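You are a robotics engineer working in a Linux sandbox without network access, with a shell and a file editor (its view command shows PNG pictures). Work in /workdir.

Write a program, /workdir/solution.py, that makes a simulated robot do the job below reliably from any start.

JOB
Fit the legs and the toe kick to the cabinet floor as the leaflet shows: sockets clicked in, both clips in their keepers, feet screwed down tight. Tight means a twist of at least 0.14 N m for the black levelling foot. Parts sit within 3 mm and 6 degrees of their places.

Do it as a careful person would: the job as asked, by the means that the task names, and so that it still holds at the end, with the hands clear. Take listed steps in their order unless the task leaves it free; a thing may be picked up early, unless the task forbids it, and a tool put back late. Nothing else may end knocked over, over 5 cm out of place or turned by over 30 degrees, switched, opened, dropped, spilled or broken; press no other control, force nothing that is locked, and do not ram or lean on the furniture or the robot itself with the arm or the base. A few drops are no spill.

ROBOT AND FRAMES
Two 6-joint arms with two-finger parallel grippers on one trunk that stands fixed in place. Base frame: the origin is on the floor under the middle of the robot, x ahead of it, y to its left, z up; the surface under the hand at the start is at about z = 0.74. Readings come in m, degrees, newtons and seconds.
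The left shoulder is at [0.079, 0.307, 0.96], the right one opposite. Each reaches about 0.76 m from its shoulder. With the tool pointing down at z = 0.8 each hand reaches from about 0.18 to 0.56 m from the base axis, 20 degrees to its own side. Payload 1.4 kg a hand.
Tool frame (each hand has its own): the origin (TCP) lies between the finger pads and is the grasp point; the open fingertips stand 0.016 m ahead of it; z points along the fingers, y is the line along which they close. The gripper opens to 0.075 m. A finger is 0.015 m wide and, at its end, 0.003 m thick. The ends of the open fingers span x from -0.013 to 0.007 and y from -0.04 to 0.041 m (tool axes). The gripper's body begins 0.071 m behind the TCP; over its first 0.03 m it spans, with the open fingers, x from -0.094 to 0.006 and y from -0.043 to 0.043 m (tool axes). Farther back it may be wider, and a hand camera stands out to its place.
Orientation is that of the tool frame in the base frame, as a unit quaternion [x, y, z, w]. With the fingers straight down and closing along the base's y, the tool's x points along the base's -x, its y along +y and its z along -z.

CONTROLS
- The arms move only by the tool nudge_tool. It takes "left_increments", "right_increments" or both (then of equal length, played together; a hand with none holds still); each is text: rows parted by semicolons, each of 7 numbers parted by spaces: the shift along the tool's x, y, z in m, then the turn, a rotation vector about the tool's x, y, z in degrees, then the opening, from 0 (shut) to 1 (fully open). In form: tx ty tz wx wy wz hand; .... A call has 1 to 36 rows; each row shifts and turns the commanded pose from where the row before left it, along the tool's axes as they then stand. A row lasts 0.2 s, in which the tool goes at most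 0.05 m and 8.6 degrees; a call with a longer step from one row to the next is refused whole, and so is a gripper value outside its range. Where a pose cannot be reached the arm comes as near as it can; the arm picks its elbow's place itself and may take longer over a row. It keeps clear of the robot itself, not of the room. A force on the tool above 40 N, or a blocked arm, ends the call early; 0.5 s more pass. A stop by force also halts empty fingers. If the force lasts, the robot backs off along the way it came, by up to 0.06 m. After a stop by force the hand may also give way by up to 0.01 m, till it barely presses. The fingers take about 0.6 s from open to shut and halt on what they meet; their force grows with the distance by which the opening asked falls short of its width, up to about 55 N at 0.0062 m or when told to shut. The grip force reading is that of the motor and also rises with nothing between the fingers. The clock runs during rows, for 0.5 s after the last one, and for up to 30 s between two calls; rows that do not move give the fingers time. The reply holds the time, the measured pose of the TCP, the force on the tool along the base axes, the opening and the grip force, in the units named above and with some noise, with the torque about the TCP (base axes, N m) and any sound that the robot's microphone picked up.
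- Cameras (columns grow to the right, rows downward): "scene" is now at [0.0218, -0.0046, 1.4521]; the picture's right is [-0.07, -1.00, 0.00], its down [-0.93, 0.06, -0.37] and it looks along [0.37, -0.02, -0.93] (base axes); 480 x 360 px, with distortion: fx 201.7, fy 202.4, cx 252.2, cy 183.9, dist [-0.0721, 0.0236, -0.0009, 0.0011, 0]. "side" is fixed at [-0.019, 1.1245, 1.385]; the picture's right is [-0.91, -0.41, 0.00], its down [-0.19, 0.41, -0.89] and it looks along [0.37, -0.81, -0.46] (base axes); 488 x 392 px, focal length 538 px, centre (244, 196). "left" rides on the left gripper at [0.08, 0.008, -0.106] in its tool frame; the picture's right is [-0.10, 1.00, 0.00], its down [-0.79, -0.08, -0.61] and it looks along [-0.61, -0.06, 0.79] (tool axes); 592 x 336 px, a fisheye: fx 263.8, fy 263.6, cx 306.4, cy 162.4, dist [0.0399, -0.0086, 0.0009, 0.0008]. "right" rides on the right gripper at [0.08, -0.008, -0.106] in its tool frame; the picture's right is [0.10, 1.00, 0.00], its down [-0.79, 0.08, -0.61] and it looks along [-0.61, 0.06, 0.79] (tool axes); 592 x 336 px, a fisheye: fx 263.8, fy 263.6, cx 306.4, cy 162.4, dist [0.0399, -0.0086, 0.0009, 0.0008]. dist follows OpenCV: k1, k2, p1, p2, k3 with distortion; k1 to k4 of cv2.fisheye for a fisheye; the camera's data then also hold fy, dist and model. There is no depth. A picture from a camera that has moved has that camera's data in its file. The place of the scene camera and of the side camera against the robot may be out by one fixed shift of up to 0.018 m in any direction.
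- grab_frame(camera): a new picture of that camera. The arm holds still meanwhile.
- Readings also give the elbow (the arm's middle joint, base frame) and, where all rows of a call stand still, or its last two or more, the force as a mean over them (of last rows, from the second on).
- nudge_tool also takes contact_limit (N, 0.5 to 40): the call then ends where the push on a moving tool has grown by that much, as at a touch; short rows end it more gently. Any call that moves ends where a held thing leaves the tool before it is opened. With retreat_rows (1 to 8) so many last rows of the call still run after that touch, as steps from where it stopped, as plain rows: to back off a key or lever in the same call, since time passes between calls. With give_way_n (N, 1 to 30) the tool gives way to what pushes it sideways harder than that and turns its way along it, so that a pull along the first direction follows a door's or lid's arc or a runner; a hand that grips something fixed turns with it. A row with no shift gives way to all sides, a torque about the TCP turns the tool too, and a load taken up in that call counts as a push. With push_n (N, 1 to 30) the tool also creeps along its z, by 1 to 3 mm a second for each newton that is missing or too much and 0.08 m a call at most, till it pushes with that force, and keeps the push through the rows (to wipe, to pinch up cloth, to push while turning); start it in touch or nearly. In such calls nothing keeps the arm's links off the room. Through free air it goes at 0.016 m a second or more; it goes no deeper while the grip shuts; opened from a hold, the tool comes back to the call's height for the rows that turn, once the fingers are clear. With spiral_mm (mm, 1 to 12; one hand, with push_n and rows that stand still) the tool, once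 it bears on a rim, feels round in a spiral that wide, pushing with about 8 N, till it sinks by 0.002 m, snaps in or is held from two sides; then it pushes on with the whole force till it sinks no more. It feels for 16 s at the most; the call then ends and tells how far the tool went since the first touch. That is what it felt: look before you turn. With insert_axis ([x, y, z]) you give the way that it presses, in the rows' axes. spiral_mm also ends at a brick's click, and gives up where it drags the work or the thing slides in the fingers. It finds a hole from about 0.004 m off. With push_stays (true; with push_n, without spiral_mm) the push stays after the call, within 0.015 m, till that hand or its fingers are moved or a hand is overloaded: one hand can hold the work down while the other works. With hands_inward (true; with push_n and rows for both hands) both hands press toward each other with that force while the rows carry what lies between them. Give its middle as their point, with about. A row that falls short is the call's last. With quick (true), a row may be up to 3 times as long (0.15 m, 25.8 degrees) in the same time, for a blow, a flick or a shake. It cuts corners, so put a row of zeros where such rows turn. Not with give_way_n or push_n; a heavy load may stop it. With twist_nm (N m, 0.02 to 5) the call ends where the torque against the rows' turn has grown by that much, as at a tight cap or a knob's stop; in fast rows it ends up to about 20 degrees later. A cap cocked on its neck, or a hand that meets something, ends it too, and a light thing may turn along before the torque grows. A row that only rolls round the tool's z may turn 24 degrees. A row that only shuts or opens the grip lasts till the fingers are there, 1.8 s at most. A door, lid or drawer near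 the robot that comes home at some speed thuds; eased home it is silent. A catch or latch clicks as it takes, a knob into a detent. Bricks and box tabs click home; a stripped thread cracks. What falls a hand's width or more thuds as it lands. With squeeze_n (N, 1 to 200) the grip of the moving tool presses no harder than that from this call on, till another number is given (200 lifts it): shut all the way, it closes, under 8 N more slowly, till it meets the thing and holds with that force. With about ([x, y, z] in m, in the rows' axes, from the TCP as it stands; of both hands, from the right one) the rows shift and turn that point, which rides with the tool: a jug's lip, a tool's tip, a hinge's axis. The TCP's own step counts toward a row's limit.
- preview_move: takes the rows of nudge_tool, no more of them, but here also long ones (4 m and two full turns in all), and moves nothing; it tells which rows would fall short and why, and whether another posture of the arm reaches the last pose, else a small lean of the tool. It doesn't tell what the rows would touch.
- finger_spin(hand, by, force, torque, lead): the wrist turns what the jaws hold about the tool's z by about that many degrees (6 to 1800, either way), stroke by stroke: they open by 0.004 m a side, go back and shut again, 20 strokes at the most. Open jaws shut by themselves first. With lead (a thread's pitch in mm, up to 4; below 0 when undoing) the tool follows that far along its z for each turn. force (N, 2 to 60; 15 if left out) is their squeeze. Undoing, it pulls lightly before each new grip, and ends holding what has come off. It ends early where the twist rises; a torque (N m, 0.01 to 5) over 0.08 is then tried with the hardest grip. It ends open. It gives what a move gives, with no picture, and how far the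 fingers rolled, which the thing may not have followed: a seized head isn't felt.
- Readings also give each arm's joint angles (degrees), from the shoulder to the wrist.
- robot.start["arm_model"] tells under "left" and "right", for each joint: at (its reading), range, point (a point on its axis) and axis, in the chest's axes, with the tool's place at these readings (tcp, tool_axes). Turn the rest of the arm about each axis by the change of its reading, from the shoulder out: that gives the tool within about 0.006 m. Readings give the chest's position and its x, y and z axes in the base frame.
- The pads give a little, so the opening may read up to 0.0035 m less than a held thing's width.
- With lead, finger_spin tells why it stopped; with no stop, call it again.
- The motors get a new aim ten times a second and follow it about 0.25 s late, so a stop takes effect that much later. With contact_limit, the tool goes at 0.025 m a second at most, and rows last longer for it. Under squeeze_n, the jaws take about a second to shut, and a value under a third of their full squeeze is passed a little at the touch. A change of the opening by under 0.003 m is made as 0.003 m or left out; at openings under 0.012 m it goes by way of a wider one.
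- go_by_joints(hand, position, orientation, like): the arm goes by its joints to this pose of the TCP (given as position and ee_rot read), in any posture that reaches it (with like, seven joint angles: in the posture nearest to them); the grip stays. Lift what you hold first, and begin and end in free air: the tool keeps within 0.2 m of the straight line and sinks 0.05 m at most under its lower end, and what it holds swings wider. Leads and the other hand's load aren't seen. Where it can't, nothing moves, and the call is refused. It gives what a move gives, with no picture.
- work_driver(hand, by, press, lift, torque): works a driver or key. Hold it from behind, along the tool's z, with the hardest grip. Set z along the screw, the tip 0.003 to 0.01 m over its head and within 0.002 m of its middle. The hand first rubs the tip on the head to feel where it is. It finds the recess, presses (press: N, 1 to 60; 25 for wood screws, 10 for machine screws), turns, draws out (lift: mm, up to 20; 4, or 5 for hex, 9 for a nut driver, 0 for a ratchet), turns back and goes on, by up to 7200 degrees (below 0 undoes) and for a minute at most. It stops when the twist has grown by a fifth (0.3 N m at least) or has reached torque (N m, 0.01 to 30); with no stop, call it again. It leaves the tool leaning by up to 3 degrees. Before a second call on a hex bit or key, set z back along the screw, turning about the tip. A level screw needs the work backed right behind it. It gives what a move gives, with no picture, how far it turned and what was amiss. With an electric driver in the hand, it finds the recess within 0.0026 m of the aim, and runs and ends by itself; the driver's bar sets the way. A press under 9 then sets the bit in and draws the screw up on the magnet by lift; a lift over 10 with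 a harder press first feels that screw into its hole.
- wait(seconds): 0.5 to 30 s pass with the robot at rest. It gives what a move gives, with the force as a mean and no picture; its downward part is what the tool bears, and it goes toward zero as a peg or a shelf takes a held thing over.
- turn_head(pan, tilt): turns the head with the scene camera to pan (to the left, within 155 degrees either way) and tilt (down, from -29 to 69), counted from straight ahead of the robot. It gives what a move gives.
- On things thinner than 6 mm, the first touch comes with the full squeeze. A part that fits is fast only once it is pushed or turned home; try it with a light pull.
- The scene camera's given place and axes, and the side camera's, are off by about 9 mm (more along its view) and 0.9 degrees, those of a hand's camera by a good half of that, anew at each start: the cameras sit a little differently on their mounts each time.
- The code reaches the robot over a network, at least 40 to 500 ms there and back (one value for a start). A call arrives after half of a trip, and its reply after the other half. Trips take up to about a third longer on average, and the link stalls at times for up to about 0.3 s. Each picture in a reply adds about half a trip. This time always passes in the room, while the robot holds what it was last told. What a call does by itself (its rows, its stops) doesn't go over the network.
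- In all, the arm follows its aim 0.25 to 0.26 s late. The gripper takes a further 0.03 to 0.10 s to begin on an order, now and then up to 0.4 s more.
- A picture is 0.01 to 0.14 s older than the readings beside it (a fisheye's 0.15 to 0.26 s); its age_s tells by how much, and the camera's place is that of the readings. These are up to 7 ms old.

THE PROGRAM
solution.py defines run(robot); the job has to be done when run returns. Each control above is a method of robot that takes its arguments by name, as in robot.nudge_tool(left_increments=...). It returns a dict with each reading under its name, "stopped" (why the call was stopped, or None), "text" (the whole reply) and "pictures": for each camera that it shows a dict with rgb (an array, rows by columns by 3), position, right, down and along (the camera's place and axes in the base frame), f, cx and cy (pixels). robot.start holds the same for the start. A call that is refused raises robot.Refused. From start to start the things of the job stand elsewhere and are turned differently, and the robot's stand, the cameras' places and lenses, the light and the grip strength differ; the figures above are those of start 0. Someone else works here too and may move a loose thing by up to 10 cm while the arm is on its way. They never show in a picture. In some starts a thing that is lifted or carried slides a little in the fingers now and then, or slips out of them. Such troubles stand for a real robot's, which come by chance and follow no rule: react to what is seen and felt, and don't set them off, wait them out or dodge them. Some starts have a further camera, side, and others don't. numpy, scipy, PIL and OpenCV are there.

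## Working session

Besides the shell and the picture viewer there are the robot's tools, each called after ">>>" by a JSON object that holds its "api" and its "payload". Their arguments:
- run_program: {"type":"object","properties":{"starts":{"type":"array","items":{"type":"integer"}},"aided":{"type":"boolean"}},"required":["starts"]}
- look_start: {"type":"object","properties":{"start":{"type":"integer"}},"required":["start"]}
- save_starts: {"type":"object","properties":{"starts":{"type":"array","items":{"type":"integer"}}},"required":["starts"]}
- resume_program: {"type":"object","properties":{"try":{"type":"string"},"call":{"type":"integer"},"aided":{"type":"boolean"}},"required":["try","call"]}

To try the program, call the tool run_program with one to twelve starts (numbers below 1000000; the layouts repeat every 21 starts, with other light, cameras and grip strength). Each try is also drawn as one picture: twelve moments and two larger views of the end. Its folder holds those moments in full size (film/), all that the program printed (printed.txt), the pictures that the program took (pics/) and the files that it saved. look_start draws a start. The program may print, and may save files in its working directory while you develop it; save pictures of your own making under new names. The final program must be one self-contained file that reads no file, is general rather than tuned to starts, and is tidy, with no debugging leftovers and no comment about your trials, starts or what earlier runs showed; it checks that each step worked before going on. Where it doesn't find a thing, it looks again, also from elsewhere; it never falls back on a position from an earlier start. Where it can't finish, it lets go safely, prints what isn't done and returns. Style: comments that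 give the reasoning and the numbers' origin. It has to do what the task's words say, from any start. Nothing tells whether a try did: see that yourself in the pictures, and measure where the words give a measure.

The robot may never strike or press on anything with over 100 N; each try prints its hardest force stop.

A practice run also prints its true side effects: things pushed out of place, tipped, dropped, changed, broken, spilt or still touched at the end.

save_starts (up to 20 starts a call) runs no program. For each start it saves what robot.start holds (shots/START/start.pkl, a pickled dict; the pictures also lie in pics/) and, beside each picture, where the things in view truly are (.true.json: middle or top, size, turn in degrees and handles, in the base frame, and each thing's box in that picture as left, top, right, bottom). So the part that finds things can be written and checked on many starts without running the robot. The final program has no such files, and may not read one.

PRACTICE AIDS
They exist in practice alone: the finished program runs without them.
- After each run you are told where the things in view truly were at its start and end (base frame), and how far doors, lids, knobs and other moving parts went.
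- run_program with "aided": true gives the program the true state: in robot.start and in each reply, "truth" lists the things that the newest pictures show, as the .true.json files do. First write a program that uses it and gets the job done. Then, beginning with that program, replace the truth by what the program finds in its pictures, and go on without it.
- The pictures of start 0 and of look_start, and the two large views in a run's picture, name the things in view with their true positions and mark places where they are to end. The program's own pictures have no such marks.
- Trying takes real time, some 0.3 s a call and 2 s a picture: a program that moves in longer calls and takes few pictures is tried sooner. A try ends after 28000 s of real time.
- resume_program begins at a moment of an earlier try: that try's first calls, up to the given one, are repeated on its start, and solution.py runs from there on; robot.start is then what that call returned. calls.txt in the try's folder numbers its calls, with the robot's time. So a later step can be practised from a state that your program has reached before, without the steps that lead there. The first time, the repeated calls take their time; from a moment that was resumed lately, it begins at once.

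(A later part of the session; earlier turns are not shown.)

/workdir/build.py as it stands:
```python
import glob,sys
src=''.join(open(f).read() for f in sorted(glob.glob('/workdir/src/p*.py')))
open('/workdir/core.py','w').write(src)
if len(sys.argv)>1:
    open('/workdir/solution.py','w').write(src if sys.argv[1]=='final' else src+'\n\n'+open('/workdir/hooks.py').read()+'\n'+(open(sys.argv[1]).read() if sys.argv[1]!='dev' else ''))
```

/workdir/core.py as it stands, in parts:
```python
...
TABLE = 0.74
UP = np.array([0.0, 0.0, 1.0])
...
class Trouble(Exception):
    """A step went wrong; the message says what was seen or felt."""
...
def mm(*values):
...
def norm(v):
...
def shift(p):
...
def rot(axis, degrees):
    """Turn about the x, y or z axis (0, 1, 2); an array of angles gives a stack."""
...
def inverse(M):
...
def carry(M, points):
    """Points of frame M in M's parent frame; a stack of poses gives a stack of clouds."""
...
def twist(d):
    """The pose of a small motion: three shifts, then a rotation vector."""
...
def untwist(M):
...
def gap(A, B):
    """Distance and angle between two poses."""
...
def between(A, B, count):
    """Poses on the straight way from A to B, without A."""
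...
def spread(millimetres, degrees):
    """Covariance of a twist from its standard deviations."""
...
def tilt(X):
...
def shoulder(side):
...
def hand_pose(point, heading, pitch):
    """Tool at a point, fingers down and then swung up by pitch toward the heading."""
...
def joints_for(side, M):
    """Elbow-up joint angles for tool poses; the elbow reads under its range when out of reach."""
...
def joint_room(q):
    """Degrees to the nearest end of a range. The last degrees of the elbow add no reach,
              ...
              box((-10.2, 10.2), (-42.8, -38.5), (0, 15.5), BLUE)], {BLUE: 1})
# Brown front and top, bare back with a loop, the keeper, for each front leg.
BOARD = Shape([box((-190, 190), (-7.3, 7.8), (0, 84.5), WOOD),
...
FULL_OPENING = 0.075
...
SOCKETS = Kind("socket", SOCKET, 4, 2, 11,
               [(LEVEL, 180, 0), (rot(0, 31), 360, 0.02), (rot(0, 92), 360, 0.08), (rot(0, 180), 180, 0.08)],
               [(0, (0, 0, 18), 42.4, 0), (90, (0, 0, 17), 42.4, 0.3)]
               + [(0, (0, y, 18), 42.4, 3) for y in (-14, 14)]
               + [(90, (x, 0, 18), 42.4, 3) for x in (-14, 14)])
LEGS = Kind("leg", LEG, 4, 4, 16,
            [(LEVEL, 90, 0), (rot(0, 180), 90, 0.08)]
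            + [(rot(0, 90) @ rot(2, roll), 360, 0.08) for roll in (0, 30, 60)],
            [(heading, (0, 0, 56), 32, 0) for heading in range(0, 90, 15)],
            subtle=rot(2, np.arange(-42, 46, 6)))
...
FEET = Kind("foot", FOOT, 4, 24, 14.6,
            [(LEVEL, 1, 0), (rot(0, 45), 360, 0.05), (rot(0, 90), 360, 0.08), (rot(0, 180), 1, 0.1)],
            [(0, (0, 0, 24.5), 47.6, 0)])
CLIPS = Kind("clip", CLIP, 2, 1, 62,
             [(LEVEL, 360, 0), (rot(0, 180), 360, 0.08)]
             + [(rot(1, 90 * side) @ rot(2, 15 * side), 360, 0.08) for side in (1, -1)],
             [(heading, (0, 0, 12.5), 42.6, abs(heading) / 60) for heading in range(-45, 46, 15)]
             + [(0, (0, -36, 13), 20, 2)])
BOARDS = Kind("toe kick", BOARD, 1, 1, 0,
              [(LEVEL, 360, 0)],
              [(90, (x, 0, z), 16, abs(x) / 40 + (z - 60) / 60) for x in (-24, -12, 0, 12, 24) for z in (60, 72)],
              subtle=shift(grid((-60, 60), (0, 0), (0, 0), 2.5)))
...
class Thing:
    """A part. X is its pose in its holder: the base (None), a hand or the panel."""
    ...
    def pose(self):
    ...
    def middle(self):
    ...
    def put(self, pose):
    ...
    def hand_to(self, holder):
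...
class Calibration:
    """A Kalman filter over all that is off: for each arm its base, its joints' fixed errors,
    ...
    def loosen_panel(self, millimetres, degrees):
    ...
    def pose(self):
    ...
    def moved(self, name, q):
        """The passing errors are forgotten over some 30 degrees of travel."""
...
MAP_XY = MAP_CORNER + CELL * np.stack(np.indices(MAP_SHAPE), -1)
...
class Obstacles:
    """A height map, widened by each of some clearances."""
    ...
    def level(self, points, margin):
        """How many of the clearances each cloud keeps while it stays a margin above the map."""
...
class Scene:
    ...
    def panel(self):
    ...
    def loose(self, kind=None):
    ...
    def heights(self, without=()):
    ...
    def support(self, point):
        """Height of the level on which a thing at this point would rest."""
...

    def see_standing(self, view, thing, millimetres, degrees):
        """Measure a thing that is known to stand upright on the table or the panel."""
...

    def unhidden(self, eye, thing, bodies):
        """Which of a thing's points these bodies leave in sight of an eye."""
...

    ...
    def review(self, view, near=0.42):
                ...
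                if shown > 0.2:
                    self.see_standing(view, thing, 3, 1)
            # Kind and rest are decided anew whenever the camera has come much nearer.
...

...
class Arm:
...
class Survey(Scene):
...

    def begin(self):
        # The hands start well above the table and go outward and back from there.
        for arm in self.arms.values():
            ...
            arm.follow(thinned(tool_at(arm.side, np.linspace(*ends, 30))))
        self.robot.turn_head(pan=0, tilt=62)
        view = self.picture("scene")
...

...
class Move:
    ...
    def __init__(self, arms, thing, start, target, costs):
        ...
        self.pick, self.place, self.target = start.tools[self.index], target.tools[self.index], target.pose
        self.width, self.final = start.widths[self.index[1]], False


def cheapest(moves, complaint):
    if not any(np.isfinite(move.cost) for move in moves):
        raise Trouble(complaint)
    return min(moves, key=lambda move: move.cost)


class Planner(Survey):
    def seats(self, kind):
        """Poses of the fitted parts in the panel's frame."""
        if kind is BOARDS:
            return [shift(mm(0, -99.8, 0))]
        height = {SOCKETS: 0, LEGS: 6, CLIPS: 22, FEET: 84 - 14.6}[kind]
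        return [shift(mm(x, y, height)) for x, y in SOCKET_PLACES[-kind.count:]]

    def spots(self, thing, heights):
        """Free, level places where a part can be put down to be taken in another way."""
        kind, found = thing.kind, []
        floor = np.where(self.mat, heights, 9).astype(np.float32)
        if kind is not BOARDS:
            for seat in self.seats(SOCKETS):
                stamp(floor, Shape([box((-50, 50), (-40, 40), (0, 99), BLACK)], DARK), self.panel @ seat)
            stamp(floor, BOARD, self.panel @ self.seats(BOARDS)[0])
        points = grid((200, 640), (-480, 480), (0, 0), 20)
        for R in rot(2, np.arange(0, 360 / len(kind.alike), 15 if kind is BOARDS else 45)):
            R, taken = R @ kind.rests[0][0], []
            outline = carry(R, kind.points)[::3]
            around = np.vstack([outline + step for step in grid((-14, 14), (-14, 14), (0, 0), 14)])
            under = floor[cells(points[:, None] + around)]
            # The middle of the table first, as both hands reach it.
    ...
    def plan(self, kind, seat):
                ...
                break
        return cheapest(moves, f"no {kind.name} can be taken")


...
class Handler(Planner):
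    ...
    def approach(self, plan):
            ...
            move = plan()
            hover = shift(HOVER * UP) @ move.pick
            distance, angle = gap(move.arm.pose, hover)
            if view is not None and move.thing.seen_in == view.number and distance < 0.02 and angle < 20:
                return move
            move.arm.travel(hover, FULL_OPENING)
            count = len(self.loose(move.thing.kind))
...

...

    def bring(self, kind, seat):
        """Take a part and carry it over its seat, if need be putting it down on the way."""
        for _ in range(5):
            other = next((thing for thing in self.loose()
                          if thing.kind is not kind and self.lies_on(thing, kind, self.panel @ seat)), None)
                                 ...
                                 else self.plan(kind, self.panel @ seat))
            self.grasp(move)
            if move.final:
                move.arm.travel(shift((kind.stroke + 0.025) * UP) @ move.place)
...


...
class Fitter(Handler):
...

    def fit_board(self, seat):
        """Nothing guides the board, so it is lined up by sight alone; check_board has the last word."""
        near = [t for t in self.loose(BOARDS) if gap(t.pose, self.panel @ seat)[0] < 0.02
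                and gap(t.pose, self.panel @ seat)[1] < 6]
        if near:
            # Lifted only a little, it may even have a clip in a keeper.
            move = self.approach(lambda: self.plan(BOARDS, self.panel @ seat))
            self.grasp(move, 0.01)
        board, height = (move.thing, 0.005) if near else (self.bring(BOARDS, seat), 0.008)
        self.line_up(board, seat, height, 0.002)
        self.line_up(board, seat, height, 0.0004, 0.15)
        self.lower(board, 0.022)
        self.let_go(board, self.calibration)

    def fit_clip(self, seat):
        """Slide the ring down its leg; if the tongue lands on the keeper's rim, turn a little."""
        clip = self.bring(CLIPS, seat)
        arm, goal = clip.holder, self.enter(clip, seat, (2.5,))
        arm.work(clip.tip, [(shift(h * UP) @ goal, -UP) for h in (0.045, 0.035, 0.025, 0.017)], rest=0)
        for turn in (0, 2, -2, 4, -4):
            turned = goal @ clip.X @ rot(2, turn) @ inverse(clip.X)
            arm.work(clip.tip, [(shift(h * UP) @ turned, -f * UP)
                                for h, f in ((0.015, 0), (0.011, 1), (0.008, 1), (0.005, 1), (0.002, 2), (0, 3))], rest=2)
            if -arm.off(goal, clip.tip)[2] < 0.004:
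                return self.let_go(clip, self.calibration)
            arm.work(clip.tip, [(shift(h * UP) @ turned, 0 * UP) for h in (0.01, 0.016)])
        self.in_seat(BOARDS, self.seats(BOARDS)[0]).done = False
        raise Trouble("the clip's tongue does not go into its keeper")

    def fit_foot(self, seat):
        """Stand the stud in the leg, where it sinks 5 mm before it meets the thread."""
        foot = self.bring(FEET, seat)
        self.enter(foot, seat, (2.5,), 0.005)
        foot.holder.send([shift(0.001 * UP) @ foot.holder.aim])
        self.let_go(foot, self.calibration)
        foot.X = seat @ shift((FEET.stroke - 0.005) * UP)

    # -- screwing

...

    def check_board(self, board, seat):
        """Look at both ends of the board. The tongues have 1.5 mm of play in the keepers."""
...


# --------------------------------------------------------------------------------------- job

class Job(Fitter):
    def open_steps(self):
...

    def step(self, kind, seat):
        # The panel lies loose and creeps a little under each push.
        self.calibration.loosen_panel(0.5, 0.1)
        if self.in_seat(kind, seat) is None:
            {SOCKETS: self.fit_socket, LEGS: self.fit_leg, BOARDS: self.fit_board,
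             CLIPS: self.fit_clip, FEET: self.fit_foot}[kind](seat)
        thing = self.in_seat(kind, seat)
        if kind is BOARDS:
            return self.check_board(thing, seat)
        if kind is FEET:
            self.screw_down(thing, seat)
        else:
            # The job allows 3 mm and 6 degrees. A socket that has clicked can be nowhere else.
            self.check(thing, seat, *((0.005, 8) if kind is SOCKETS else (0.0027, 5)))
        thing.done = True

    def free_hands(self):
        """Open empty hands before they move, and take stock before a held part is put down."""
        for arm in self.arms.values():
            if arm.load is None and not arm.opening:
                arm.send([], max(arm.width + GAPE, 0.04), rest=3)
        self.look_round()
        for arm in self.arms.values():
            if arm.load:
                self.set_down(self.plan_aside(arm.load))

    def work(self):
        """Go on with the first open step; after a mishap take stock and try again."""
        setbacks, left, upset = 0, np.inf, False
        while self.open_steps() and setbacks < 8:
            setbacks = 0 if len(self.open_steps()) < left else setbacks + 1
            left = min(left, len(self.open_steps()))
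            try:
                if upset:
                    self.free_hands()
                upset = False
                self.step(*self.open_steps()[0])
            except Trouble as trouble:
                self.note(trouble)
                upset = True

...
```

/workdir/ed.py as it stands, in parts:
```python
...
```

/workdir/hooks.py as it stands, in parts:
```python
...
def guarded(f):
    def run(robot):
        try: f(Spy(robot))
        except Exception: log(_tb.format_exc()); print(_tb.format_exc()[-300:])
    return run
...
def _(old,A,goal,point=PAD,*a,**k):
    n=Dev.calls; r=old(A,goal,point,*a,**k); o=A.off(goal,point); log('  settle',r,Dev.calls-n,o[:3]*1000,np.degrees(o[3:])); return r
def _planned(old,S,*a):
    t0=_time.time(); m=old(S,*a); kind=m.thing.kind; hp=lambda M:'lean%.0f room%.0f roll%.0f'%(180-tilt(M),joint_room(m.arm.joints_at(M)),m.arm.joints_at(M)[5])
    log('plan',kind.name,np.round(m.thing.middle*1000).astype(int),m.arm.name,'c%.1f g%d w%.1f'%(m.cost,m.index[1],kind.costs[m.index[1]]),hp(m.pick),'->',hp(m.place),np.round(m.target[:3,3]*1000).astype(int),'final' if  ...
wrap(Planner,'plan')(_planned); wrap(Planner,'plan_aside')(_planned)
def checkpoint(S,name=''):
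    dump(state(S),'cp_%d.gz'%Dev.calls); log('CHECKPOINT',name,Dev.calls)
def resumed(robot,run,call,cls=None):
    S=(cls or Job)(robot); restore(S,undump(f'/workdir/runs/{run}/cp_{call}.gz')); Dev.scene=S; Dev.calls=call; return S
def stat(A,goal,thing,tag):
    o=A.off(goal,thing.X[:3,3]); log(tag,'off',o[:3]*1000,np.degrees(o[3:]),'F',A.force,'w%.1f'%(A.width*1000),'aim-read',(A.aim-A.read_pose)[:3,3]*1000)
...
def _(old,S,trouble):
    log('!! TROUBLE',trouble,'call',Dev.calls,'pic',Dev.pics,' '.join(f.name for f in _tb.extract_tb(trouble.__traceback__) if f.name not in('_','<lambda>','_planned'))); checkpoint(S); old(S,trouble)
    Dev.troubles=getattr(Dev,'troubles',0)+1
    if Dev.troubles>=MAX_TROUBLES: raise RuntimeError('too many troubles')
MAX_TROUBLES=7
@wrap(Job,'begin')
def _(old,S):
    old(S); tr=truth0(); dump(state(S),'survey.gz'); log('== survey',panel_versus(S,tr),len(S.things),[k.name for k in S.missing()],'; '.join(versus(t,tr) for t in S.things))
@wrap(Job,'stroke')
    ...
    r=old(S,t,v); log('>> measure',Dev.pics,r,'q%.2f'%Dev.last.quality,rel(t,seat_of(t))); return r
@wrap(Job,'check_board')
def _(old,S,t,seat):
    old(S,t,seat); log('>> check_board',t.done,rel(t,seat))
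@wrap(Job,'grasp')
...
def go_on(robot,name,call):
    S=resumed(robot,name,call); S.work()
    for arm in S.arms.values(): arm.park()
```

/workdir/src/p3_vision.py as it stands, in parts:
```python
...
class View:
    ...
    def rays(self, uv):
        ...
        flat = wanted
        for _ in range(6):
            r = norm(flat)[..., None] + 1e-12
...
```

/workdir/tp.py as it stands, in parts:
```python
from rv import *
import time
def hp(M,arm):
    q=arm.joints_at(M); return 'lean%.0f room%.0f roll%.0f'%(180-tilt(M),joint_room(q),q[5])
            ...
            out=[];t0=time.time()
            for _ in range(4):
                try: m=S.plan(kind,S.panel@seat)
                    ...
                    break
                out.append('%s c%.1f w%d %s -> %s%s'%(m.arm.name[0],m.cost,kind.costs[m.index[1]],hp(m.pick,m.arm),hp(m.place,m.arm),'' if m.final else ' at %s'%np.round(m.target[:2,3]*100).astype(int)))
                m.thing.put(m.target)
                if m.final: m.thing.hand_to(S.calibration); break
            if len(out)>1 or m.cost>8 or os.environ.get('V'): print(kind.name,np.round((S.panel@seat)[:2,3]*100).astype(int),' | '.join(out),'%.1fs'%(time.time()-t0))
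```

```bash
cd /workdir; cat > ed4.py <<'EOF'
from ed import *
# board
cut('''    def fit_board(self''','''    def fit_clip(self''','''    def fit_board(self, seat):
        """Nothing guides the board, so it is put down by sight, measured, and set again until
        its keepers stand under the tongues' places; these have 1.5 mm of play."""
        aim = seat
        for _ in range(8):
            board = self.in_seat(BOARDS, seat)
            again = board is None and self.place_board(aim)
            board = self.in_seat(BOARDS, seat)
            self.measure_board(board)
            errors = carry(board.X, KEEPERS) - carry(seat, KEEPERS)
            # Along the board a clip can make up for more by turning, and a fitted one proves it right.
            limits = [[0.0027] * 2 if self.in_seat(CLIPS, X) else [0.0017, 0.0012] for X in self.seats(CLIPS)]
            if (np.abs(errors[:, :2]) < limits).all():
                return
            if again and norm(errors).max() < 0.005:
                # About half of an error comes back each time.
                aim = aim @ twist(untwist(inverse(seat) @ board.X) * [-0.5, -0.5, 0, 0, 0, -0.5])
            board.hand_to(None)
        raise Trouble("the toe kick does not come to stand in its place")

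    def place_board(self, seat):
        """True if the board was near its place already, and so has only been shifted."""
        near = any(gap(t.pose, self.panel @ seat)[0] < 0.02 and gap(t.pose, self.panel @ seat)[1] < 6
                   for t in self.loose(BOARDS))
        if near:
            # Lifted only a little, it may even have a clip in a keeper.
            move = self.approach(lambda: self.plan(BOARDS, self.panel @ seat))
            self.grasp(move, 0.008)
        board = move.thing if near else self.bring(BOARDS, seat)
        for clip in self.things:
            clip.done &= clip.kind is not CLIPS
        self.line_up(board, seat, 0.005 if near else 0.008, 0.002)
        self.line_up(board, seat, 0.005, 0.0005, 0.2)
        self.lower(board, 0.02)
        self.let_go(board, self.calibration)
        return near

''')
cut('''    def check_board(self''','''

# --------------------------------------------------------------------------------------- job''','''    def measure_board(self, board):
        """Look at both ends of the board."""
        for end in mm((-130, -80, 30), (130, -80, 30)):
            if not any(self.see_standing(view, board) for view in self.views(carry(self.panel, end), 0.1, count=2)):
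                self.things.remove(board)
                raise Trouble("the toe kick is not where it was put")
''')
cut('''    def see_standing(self''','''    def unhidden(''','''    def see_standing(self, view, thing):
        """Measure a thing that is known to stand upright on the table or the panel. A view that
        shows little must not undo a better one, so it is first taken not to have moved."""
        X = thing.pose
        thing.put(shift([*X[:2, 3], self.support(X[:3, 3])]) @ rot(2, thing.heading))
        thing.cov[2:5] = thing.cov[:, 2:5] = 0
        return self.see(view, thing, spread((0.3, 1, 0.5), (0.15, 0.15, 0.3)), spread((6, 6, 0.5), (0.15, 0.15, 3)),
                        least=0.48)

''')
sub('self.see_standing(view, thing, 3, 1)','self.see_standing(view, thing)')
sub('''# Brown front and top, bare back''','''KEEPERS = mm((-130, 14, 0), (130, 14, 0))
# Brown front and top, bare back''')
sub('''        clip = self.bring(CLIPS, seat)
        arm, goal = clip.holder, self.enter(clip, seat, (2.5,))
''','''        board, clip = self.in_seat(BOARDS, self.seats(BOARDS)[0]), self.bring(CLIPS, seat)
        x, y, _ = min(carry(inverse(seat) @ board.X, KEEPERS), key=norm)
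        arm, goal = clip.holder, self.enter(clip, seat @ rot(2, np.clip(np.degrees(x / -y), -2, 2)), (2.5,))
        # Only a board that has stayed in its place has the tongue in its keeper.
        board.done = False
''')
sub('''        self.in_seat(BOARDS, self.seats(BOARDS)[0]).done = False
''','')
cut('''    def step(self, kind, seat):''',None,'''    def step(self, kind, seat):
        # The panel lies loose and creeps a little under each push.
        self.calibration.loosen_panel(0.5, 0.1)
        if kind is BOARDS or self.in_seat(kind, seat) is None:
            {SOCKETS: self.fit_socket, LEGS: self.fit_leg, BOARDS: self.fit_board,
             CLIPS: self.fit_clip, FEET: self.fit_foot}[kind](seat)
        thing = self.in_seat(kind, seat)
        if kind is FEET:
            self.screw_down(thing, seat)
        elif kind is not BOARDS:
            # The job allows 3 mm and 6 degrees. A socket that has clicked can be nowhere else.
            self.check(thing, seat, *((0.005, 8) if kind is SOCKETS else (0.0027, 5.5)))
        thing.done = True

    def recover(self):
        """Open empty hands before they move, and take stock before a held part is put down."""
        for arm in self.arms.values():
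            if arm.load is None and not arm.opening:
                arm.send([], max(arm.width + GAPE, 0.04), rest=3)
        self.look_round()
        for arm in self.arms.values():
            if arm.load:
                self.set_down(self.plan_aside(arm.load))

    def attempt(self, action, *arguments):
        """Whether an action goes through. Whatever stops it, the hands must stay in control."""
        try:
            action(*arguments)
            return True
        except Exception as trouble:
            self.note(trouble)
            return False

    def note(self, trouble):
        print(f"Setback: {trouble}.")
        for arm in self.arms.values():
            if not arm.parked:
                arm.mishaps.append(arm.pose)

    def work(self):
        """Go on with the first open step; after a mishap take stock and try again."""
        setbacks, fewest, in_order = 0, np.inf, True
        while self.open_steps() and setbacks < 10:
            setbacks += 1
            if len(self.open_steps()) < fewest:
                setbacks, fewest = 0, len(self.open_steps())
                for arm in self.arms.values():
                    arm.mishaps.clear()
            in_order = (in_order or self.attempt(self.recover)) and self.attempt(self.step, *self.open_steps()[0])

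    def clear_away(self, arm):
        """What is still held is stood on whatever lies under it, never dropped."""
        if arm.load:
            self.lower(arm.load, 0.3)
            self.let_go(arm.load, None)
        elif not arm.parked:
            arm.send([], max(arm.width, arm.opening, 0.064), rest=3)
            arm.send([shift(0.03 * UP) @ arm.read_pose])
        arm.park()

    def finish(self):
        if any(arm.load for arm in self.arms.values()):
            self.attempt(self.recover)
        for arm in self.arms.values():
            if not any(self.attempt(self.clear_away, arm) for _ in range(3)):
                print(f"Not done: the {arm.name} hand is not back at the robot's side.")
        for kind, seat in self.open_steps():
            print(f"Not done: the {kind.name} at {np.round(seat[:2, 3], 3)} m from the panel's middle.")


def run(robot):
    job = Job(robot)
    # What the head does not make out straight ahead, it may when turned.
    if not any(job.attempt(job.begin, pan) for pan in (0, 15, -15)):
        print("Not done: anything, as the table could not be made out.")
        return
    job.work()
    job.finish()
''')
sub('''    def begin(self):
''','''    def begin(self, pan):
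        self.calibration, self.things = Calibration(), []
''')
sub('turn_head(pan=0,','turn_head(pan=pan,')
# scoop
sub('''        self.width, self.final = start.widths[self.index[1]], False
''','''        self.width, self.final = start.widths[self.index[1]], False
        self.hover = shift(HOVER * UP) @ self.pick


class Scoop:
    """A way to draw a part nearer that no grasp reaches. Laid on its side, one finger over the
    other, the hand reaches 5 cm farther: there it nips the part's near edge and drags it."""

    def __init__(self, arm, thing, heading, lean, roll, obstacles):
        self.arm, self.thing = arm, thing
        points = carry(thing.pose, thing.kind.points)
        outward, sideways, _ = rot(2, heading)[:3, :3].T
        offsets = points - thing.pose[:3, 3]
        near = (offsets @ outward)[np.abs(offsets @ sideways) < 0.012].min()
        # The lower tip goes 5 mm past the near edge, 3 mm over the table.
        tip = thing.pose[:3, 3] + (near + 0.005) * outward
        tip[2] = points[:, 2].min() + 0.003
        frame = hand_pose(tip, heading, lean) @ rot(2, roll)
        x, y, z = carry(inverse(frame), points).T
        upper = np.sign(frame[2, 1])
        self.width = min((upper * y)[(z < 0.005) & (np.abs(x) < 0.02)].max() + 0.004, FULL_OPENING)
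        self.pick = frame @ shift([0.002, upper * (self.width / 2 + 0.0035), -0.0165])
        self.hover = shift(0.02 * UP) @ self.pick @ shift(-HOVER * UP)
        drags = shift(np.outer(np.arange(0, 0.105, 0.01), -outward))
        free = (arm.clearance(shift(0.002 * UP) @ drags @ self.pick, self.width, obstacles) > 0) \\
            & (obstacles.level(carry(drags, points), -0.006) > 1)
        steps = np.argmin(np.r_[free, False])
        self.drag = drags[steps - 1]
        room = joint_room(arm.joints_at(np.array([self.pick, self.hover, self.drag @ self.pick]))).min()
        self.cost = 30 + 6 / room + abs(lean - 60) / 10 - steps if room > 2 and steps > 3 else np.inf
''')
sub('''        return cheapest(moves, f"no {kind.name} can be taken")
''','''        if not any(np.isfinite(move.cost) for move in moves):
            moves = [scoop for thing in things for scoop in self.scoops(thing)]
        return cheapest(moves, f"no {kind.name} can be taken")

    def scoops(self, thing):
        arm = min(self.arms.values(), key=lambda arm: norm(thing.middle - shoulder(arm.side)))
        x, y, _ = thing.middle - shoulder(arm.side)
        obstacles = Obstacles(self.heights([thing]))
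        headings = np.degrees(np.arctan2(y, x)) + np.arange(-40, 41, 10)
        return [Scoop(arm, thing, *way, obstacles) for way in itertools.product(headings, (55, 60, 65), (90, -90))
                if np.hypot(x, y) > 0.62 and thing.kind is not BOARDS]
''')
sub('''            hover = shift(HOVER * UP) @ move.pick
            distance, angle = gap(move.arm.pose, hover)
''','''            distance, angle = gap(move.arm.pose, move.hover)
''')
sub('move.arm.travel(hover, FULL_OPENING)','move.arm.travel(move.hover, FULL_OPENING)')
sub('''            self.grasp(move)
            if move.final:''','''            if isinstance(move, Scoop):
                self.draw_nearer(move)
                continue
            self.grasp(move)
            if move.final:''')
sub('''    def bring(self, kind, seat):''','''    def draw_nearer(self, scoop):
        arm, thing, back = scoop.arm, scoop.thing, shift(-0.02 * UP)
        arm.send([], scoop.width, rest=2)
        arm.settle(scoop.pick @ back, within=0.0015, degrees=2, tries=4)
        arm.send([arm.aim @ inverse(back)], rest=2)
        arm.send([], 0, rest=4, squeeze_n=15)
        arm.send(between(arm.aim, shift(0.003 * UP) @ scoop.drag @ arm.aim, 10), rest=2)
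        arm.send([], scoop.width, rest=3, squeeze_n=200)
        arm.send([arm.aim @ back @ back, shift(0.02 * UP) @ arm.aim @ back @ back])
        # It may have tipped or stayed behind, so it is found anew.
        self.things.remove(thing)
        self.last_loss = carry(scoop.drag, thing.middle)
        for view in self.views(self.last_loss, 0.12, count=1):
            self.review(view)

    def bring(self, kind, seat):''')
sub('''        for _ in range(5):
            other =''','''        for _ in range(7):
            other =''')
EOF
python3 ed4.py && python3 - <<'EOF'
s=open('/workdir/hooks.py').read()
s=s.replace('''kind=m.thing.kind; hp=lambda''','''kind=m.thing.kind
    if isinstance(m,Scoop):
        log('plan SCOOP',kind.name,np.round(m.thing.middle*1000).astype(int),m.arm.name,'c%.1f w%.0f lean%.0f'%(m.cost,m.width*1000,180-tilt(m.pick)),m.arm.joints_at(m.pick),m.drag[:3,3]*1000); return m
    hp=lambda''')
s=s.replace('''@wrap(Job,'check_board')
def _(old,S,t,seat):
    old(S,t,seat); log('>> check_board',t.done,rel(t,seat))''','''@wrap(Job,'measure_board')
def _(old,S,t):
    old(S,t); log('>> check_board',rel(t,seat_of(t)))''')
s=s.replace('''def _(old,S):
    old(S); tr=truth0()''','''def _(old,S,pan):
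    old(S,pan); tr=truth0()''')
s=s.replace(''' checkpoint(S); old(S,trouble)
''',''' old(S,trouble); checkpoint(S)
    if not isinstance(trouble,Trouble): log(_tb.format_exc())
''')
s=s.replace("raise RuntimeError('too many troubles')","raise TooMany('too many troubles')")
s=s.replace("MAX_TROUBLES=7","MAX_TROUBLES=9\nclass TooMany(BaseException): pass")
s=s.replace("except Exception: log(_tb","except (Exception,TooMany): log(_tb")
s=s.replace('''S.work()
    for arm in S.arms.values(): arm.park()''','''S.work(); S.finish()''')
s=s.replace('''def resumed(robot,run,call,cls=None):
    S=(cls or Job)(robot); restore''','''def resumed(robot,run,call,cls=None):
    pics=_pickle.load(open(f'/workdir/shots/{_ST%21}/start.pkl','rb'))['pictures']; robot.start=dict(robot.start,pictures=pics)
    S=(cls or Job)(robot); restore''')
s=s.replace("r=old(A,goal,point,*a,**k); o=A.off(goal,point); log('  settle',r,","r=old(A,goal,point,*a,**k); o=A.off(goal,point); log('  settle',")
open('/workdir/hooks.py','w').write(s)
s=open('/workdir/tp.py').read()
s=s.replace("                out.append('%s c%.1f","""                if isinstance(m,Scoop):
                    out.append('SCOOP %s c%.1f w%.0f %s %s'%(np.round(m.thing.middle*1000),m.cost,m.width*1000,hp(m.pick,m.arm),m.drag[:3,3]*1000)); m.thing.put(m.drag@m.thing.pose); continue
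                out.append('%s c%.1f""")
s=s.replace("from rv import *\n","from rv import *\nimport rv; rv.log=lambda *a:None\n").replace("range(4)","range(6)").replace("m.cost>8","m.cost>11")
open('/workdir/tp.py','w').write(s)
EOF
python3 build.py; python3 lint.py 2>&1 | tail; (python3 tp.py 031_start0 031_start5 011_start14 031_start2 > tmp/tp1.txt 2>&1 &  python3 tp.py 031_start11 031_start12 031_start1 031_start4 > tmp/tp2.txt 2>&1; wait); cat tmp/tp1.txt tmp/tp2.txt | cut -c1-260
```

```text
unbound []
unused ['done']
no such attr []
long [] lines 2390
===== 031_start0 [511.6 -70. ] -94.67353676063387
socket [60  5] r c14.3 w0 lean15 room11 roll-14 -> lean15 room17 roll15 at [48 -6] | l c8.3 w0 lean30 room18 roll-7 -> lean30 room6 roll16 0.5s
socket [ 46 -20] SCOOP [ 769. -341.  755.] c23.0 w39 lean60 room7 roll-111 [-66.9  43.9  -0. ] | r c13.4 w0 lean50 room13 roll-14 -> lean52 room21 roll85 at [ 36 -44] | r c2.1 w0 lean0 room30 roll-20 -> lean0 room19 roll-18 0.4s
clip [48  6] l c11.3 w0 lean22 room10 roll1 -> lean22 room17 roll-97 at [32 22] | l c4.3 w0 lean15 room16 roll59 -> lean15 room19 roll21 1.6s
clip [ 46 -20] r c13.3 w0 lean38 room6 roll6 -> lean38 room26 roll92 at [ 40 -44] | r c3.3 w0 lean8 room29 roll-67 -> lean7 room24 roll-19 0.9s
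foot [60  5] l c11.2 w0 lean38 room27 roll10 -> lean37 room13 roll2 0.1s
foot [ 58 -21] l c10.0 w0 lean0 room29 roll7 -> lean0 room21 roll-6 at [30 18] | r c5.5 w0 lean30 room22 roll-3 -> lean30 room17 roll14 0.3s
foot [ 46 -20] FAIL no foot can be taken | [693.5  61.6 754.6] 0.1s
===== 031_start5 [513.3  36.6] -90.58233341730168
socket [59 17] r c9.6 w0 lean15 room14 roll-9 -> lean15 room17 roll33 at [34 10] | l c3.9 w0 lean22 room20 roll-56 -> lean22 room15 roll13 1.2s
socket [59 -9] r c15.8 w0 lean45 room6 roll-4 -> lean45 room29 roll61 at [ 50 -42] | r c5.4 w0 lean30 room30 roll-32 -> lean30 room12 roll-23 0.8s
socket [47 17] r c13.2 w0 lean45 room5 roll16 -> lean45 room30 roll5 at [48  2] | l c2.4 w0 lean0 room14 roll-96 -> lean0 room20 roll16 0.4s
socket [47 -9] SCOOP [ 790. -236.  754.] c19.5 w38 lean60 room11 roll99 [-90.6 -42.3  -0. ] | r c12.3 w0 lean44 room8 roll10 -> lean45 room29 roll61 at [ 50 -42] | r c2.4 w0 lean8 room17 roll-31 -> lean7 room17 roll-28 0.4s
leg [47 -9] r c11.8 w0 lean38 room7 roll4 -> lean38 room28 roll30 0.3s
clip [47 17] r c9.2 w0 lean0 room24 roll-36 -> lean0 room24 roll94 at [32  0] | l c4.0 w0 lean0 room24 roll-94 -> lean0 room21 roll44 0.8s
clip [47 -9] l c11.4 w0 lean30 room11 roll52 -> lean30 room29 roll-17 at [ 32 -10] | r c4.0 w0 lean8 room23 roll94 -> lean7 room17 roll-28 0.8s
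foot [59 -9] l c12.3 w0 lean0 room21 roll-3 -> lean0 room18 roll-42 at [30 18] | r c7.6 w0 lean30 room22 roll-4 -> lean30 room10 roll-8 0.2s
===== 011_start14 [547.2 100.2] 85.04069435246434
socket [60 23] r c9.8 w0 lean0 room28 roll49 -> lean0 room10 roll-108 at [ 32 -20] | l c4.6 w0 lean22 room12 roll-25 -> lean22 room18 roll4 0.5s
socket [48 24] r c9.7 w0 lean22 room21 roll10 -> lean22 room8 roll-2 at [50  8] | l c2.2 w0 lean8 room17 roll71 -> lean7 room28 roll4 0.5s
socket [46 -2] SCOOP [ 805. -167.  754.] c22.4 w37 lean60 room14 roll97 [-60.6 -35.1  -0. ] | r c15.2 w0 lean52 room11 roll-12 -> lean52 room29 roll71 at [ 48 -46] | r c2.3 w0 lean8 room23 roll-27 -> lean7 room17 roll-44 0.5s
toe kick [65  9] FAIL no hand reaches the seat of the toe kick | [343.4 109.8 777.2] 0.0s
clip [60 23] r c14.3 w0 lean37 room8 roll1 -> lean38 room22 roll-31 at [48  8] | l c5.2 w0 lean22 room23 roll77 -> lean22 room18 roll4 0.9s
clip [58 -3] FAIL no clip can be taken | [817.6 379.2 749.8] 0.1s
foot [58 -3] l c10.4 w0 lean3 room30 roll6 -> lean0 room27 roll-2 at [32  8] | r c5.9 w0 lean30 room27 roll13 -> lean30 room13 roll7 0.3s
===== 031_start2 [414.2  94. ] 90.06824521364601
socket [33 22] r c8.3 w0 lean23 room9 roll-16 -> lean22 room24 roll-4 at [38  8] | l c1.9 w0 lean0 room30 roll72 -> lean0 room22 roll12 0.4s
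leg [33 22] l c11.2 w0 lean38 room7 roll4 -> lean38 room24 roll-39 at [40  4] | l c2.2 w0 lean8 room24 roll20 -> lean8 room20 roll-1 0.3s
clip [46 22] r c9.6 w0 lean22 room10 roll17 -> lean22 room27 roll-18 at [38  6] | l c3.2 w0 lean0 room29 roll75 -> lean0 room23 roll8 0.7s
===== 031_start11 [417.9  19.8] -90.9180889230069
leg [ 37 -11] l c10.0 w0 lean38 room14 roll1 -> lean38 room26 roll46 at [38  0] | r c2.1 w0 lean8 room21 roll-14 -> lean7 room29 roll-4 0.3s
toe kick [32  2] l c7.1 w0 lean8 room30 roll-23 -> lean8 room11 roll103 at [24 14] | l c2.0 w0 lean0 room16 roll-53 -> lean0 room27 roll-38 1.7s
clip [ 37 -11] r c12.4 w0 lean38 room9 roll53 -> lean38 room17 roll72 at [ 38 -32] | r c3.2 w0 lean0 room21 roll84 -> lean0 room29 roll-31 0.8s
foot [ 50 -11] l c8.5 w0 lean8 room13 roll104 -> lean8 room21 roll66 at [38  0] | r c3.2 w0 lean0 room19 roll-41 -> lean0 room14 roll104 0.2s
===== 031_start12 [451.7 -62.8] 89.1717514949047
clip [ 49 -19] r c8.3 w0 lean0 room25 roll19 -> lean0 room25 roll-76 at [40 -4] | r c3.7 w0 lean8 room22 roll96 -> lean7 room21 roll-12 0.8s
===== 031_start1 [447.   55.1] -86.20526152531139
socket [52 19] r c7.4 w0 lean7 room19 roll25 -> lean8 room14 roll-40 at [40  4] | l c2.4 w0 lean8 room23 roll35 -> lean7 room15 roll16 0.5s
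socket [41 -8] r c10.1 w0 lean38 room13 roll-18 -> lean38 room13 roll-39 at [ 38 -34] | r c1.9 w0 lean0 room26 roll-31 -> lean0 room21 roll-23 0.4s
socket [39 18] r c9.8 w0 lean37 room13 roll-22 -> lean38 room28 roll4 at [42  4] | l c1.9 w0 lean0 room20 roll75 -> lean0 room30 roll21 0.4s
leg [52 19] l c11.1 w0 lean38 room8 roll0 -> lean37 room28 roll-27 0.3s
leg [41 -8] r c13.3 w0 lean52 room13 roll6 -> lean52 room22 roll30 at [40  2] | r c2.4 w0 lean8 room15 roll19 -> lean7 room24 roll-10 0.3s
clip [39 18] l c11.5 w0 lean38 room7 roll31 -> lean38 room11 roll-107 at [44 32] | l c2.1 w0 lean0 room30 roll81 -> lean0 room29 roll21 0.8s
foot [54 -7] l c11.4 w0 lean38 room19 roll-39 -> lean37 room12 roll-3 0.2s
foot [39 18] l c10.5 w0 lean38 room8 roll7 -> lean38 room29 roll-29 at [48  6] | l c2.2 w0 lean8 room13 roll-29 -> lean7 room30 roll-7 0.2s
===== 031_start4 [465.1 -78. ] -92.06231107723802
socket [ 42 -21] r c9.7 w0 lean14 room8 roll110 -> lean45 room22 roll-83 at [ 38 -44] | r c1.8 w0 lean0 room27 roll63 -> lean0 room28 roll-14 0.4s
leg [ 42 -21] r c13.8 w0 lean52 room10 roll4 -> lean52 room26 roll57 at [42 -4] | r c2.1 w0 lean8 room20 roll-19 -> lean7 room30 roll-1 0.4s
toe kick [37 -7] r c7.0 w0 lean0 room23 roll21 -> lean0 room17 roll58 at [ 28 -20] | r c2.3 w0 lean0 room13 roll-104 -> lean0 room27 roll48 2.0s
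clip [ 42 -21] l c12.0 w0 lean30 room11 roll29 -> lean30 room25 roll27 at [44 -4] | r c3.2 w0 lean8 room19 roll-32 -> lean7 room29 roll-15 0.9s
```

```bash
cd /workdir; grep -c "class Scoop" src/p8_plan.py; python3 build.py; cat > t39.py <<'EOF'
from rv import *
import rv; rv.log=lambda *a:None
def hp(M,arm):
    q=arm.joints_at(M); return 'lean%.0f room%.0f %s'%(180-tilt(M),joint_room(q),np.round(q).astype(int))
S=Planner(Fake()); restore(S,undump(rdir('031_start0')+'/survey.gz'))
for a in S.arms.values(): a.joints=joints_for(a.side,a.home); a.read_pose=a.home
keep=S.things; S.things=[]
arms=list(S.arms.values())
print('leaflet x', MAP_XY[(S.fixed>0.765)&(MAP_XY[...,0]>0.5)][:,0].min())
fixed=S.fixed; S.fixed=np.full_like(fixed,TABLE)
for x,y,w in ((525,102,85),(541,-22,92),(452,-64,89),(550,0,90)):
    S.calibration.x[54:]=0; S.calibration.panel=shift(mm(x,y,758))@rot(2,w); S.things=[]
    for kind in (SOCKETS,LEGS,BOARDS,CLIPS,FEET):
        for seat in sorted(S.seats(kind),key=lambda X:-(S.panel@X)[0,3]):
            g=Access(arms,kind,S.panel@seat,Obstacles(S.heights()),kind.stroke+.025)
            c=2*g.costs+np.maximum(150-tilt(g.tools),0)/2+kind.blindness+np.where(kind.costs>1,np.inf,kind.costs)
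            i=np.unravel_index(c.argmin(),c.shape)
            if c[i]>3.5: print((x,y),kind.name,np.round((S.panel@seat)[:2,3]*1000),'c%.1f'%c[i],arms[i[0]].name,hp(g.tools[i],arms[i[0]]),np.round(kind.grasps[i[1]][:3,3]*1000))
            t=Thing(kind,seat,None,0); t.holder=S.calibration; S.things.append(t)
EOF
python3 t39.py | tail -50
```

```text
1
leaflet x 0.748
(525, 102) toe kick [624.  93.] cinf left lean180 room-49 [ -26  123  -98  -23    1 -114] [-22.   0.  52.]
(525, 102) clip [558. -31.] c5.2 right lean30 room13 [27 60 57 37 -1 -3] [-3.  5. 18.]
(525, 102) foot [558. -31.] c5.1 right lean30 room10 [27 57 50 47 -1 -3] [-0.  6. 30.]
(541, -22) toe kick [641. -19.] cinf left lean180 room-66 [ -34  120 -140   23    1 -128] [-22.   0.  52.]
(541, -22) clip [ 591. -150.] c4.9 right lean30 room15 [13 58 62 35  9 15] [-3.  5. 18.]
(541, -22) clip [581. 109.] c4.7 left lean30 room17 [-19  56  66  30  -5 -10] [ 3.  5. 18.]
(541, -22) foot [ 591. -150.] c4.3 right lean30 room14 [15 53 58 44  1  1] [-0.  6. 30.]
(541, -22) foot [581. 109.] c3.7 left lean30 room13 [-18  54  56  45 -12 -25] [-0.  6. 30.]
(452, -64) toe kick [552. -66.] c4.1 right lean22 room7 [  13   67   42   69   22 -106] [-13.   0.  68.]
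(550, 0) toe kick [650.  -0.] cinf left lean180 room-65 [ -32  120 -138   20    1 -124] [-22.   0.  52.]
(550, 0) clip [ 595. -130.] c5.2 right lean30 room14 [15 60 58 37  7 11] [-3.  5. 18.]
(550, 0) clip [595. 130.] c4.9 left lean30 room15 [-16  58  62  32  -7 -14] [ 3.  5. 18.]
(550, 0) foot [ 595. -130.] c4.2 right lean30 room11 [15 57 50 48  7 11] [-0.  6. 30.]
(550, 0) foot [595. 130.] c3.7 left lean30 room13 [-16  54  55  43  -7 -15] [-0.  6. 30.]
```

```bash
cd /workdir; cat > e8.py <<'EOF'
@guarded
def run(robot):
    S=Job(robot); S.begin(0); S.finish=lambda:None
    for a in S.arms.values(): a.park()
    checkpoint(S)
EOF
python3 build.py e8.py
```

```text
(no output)
```

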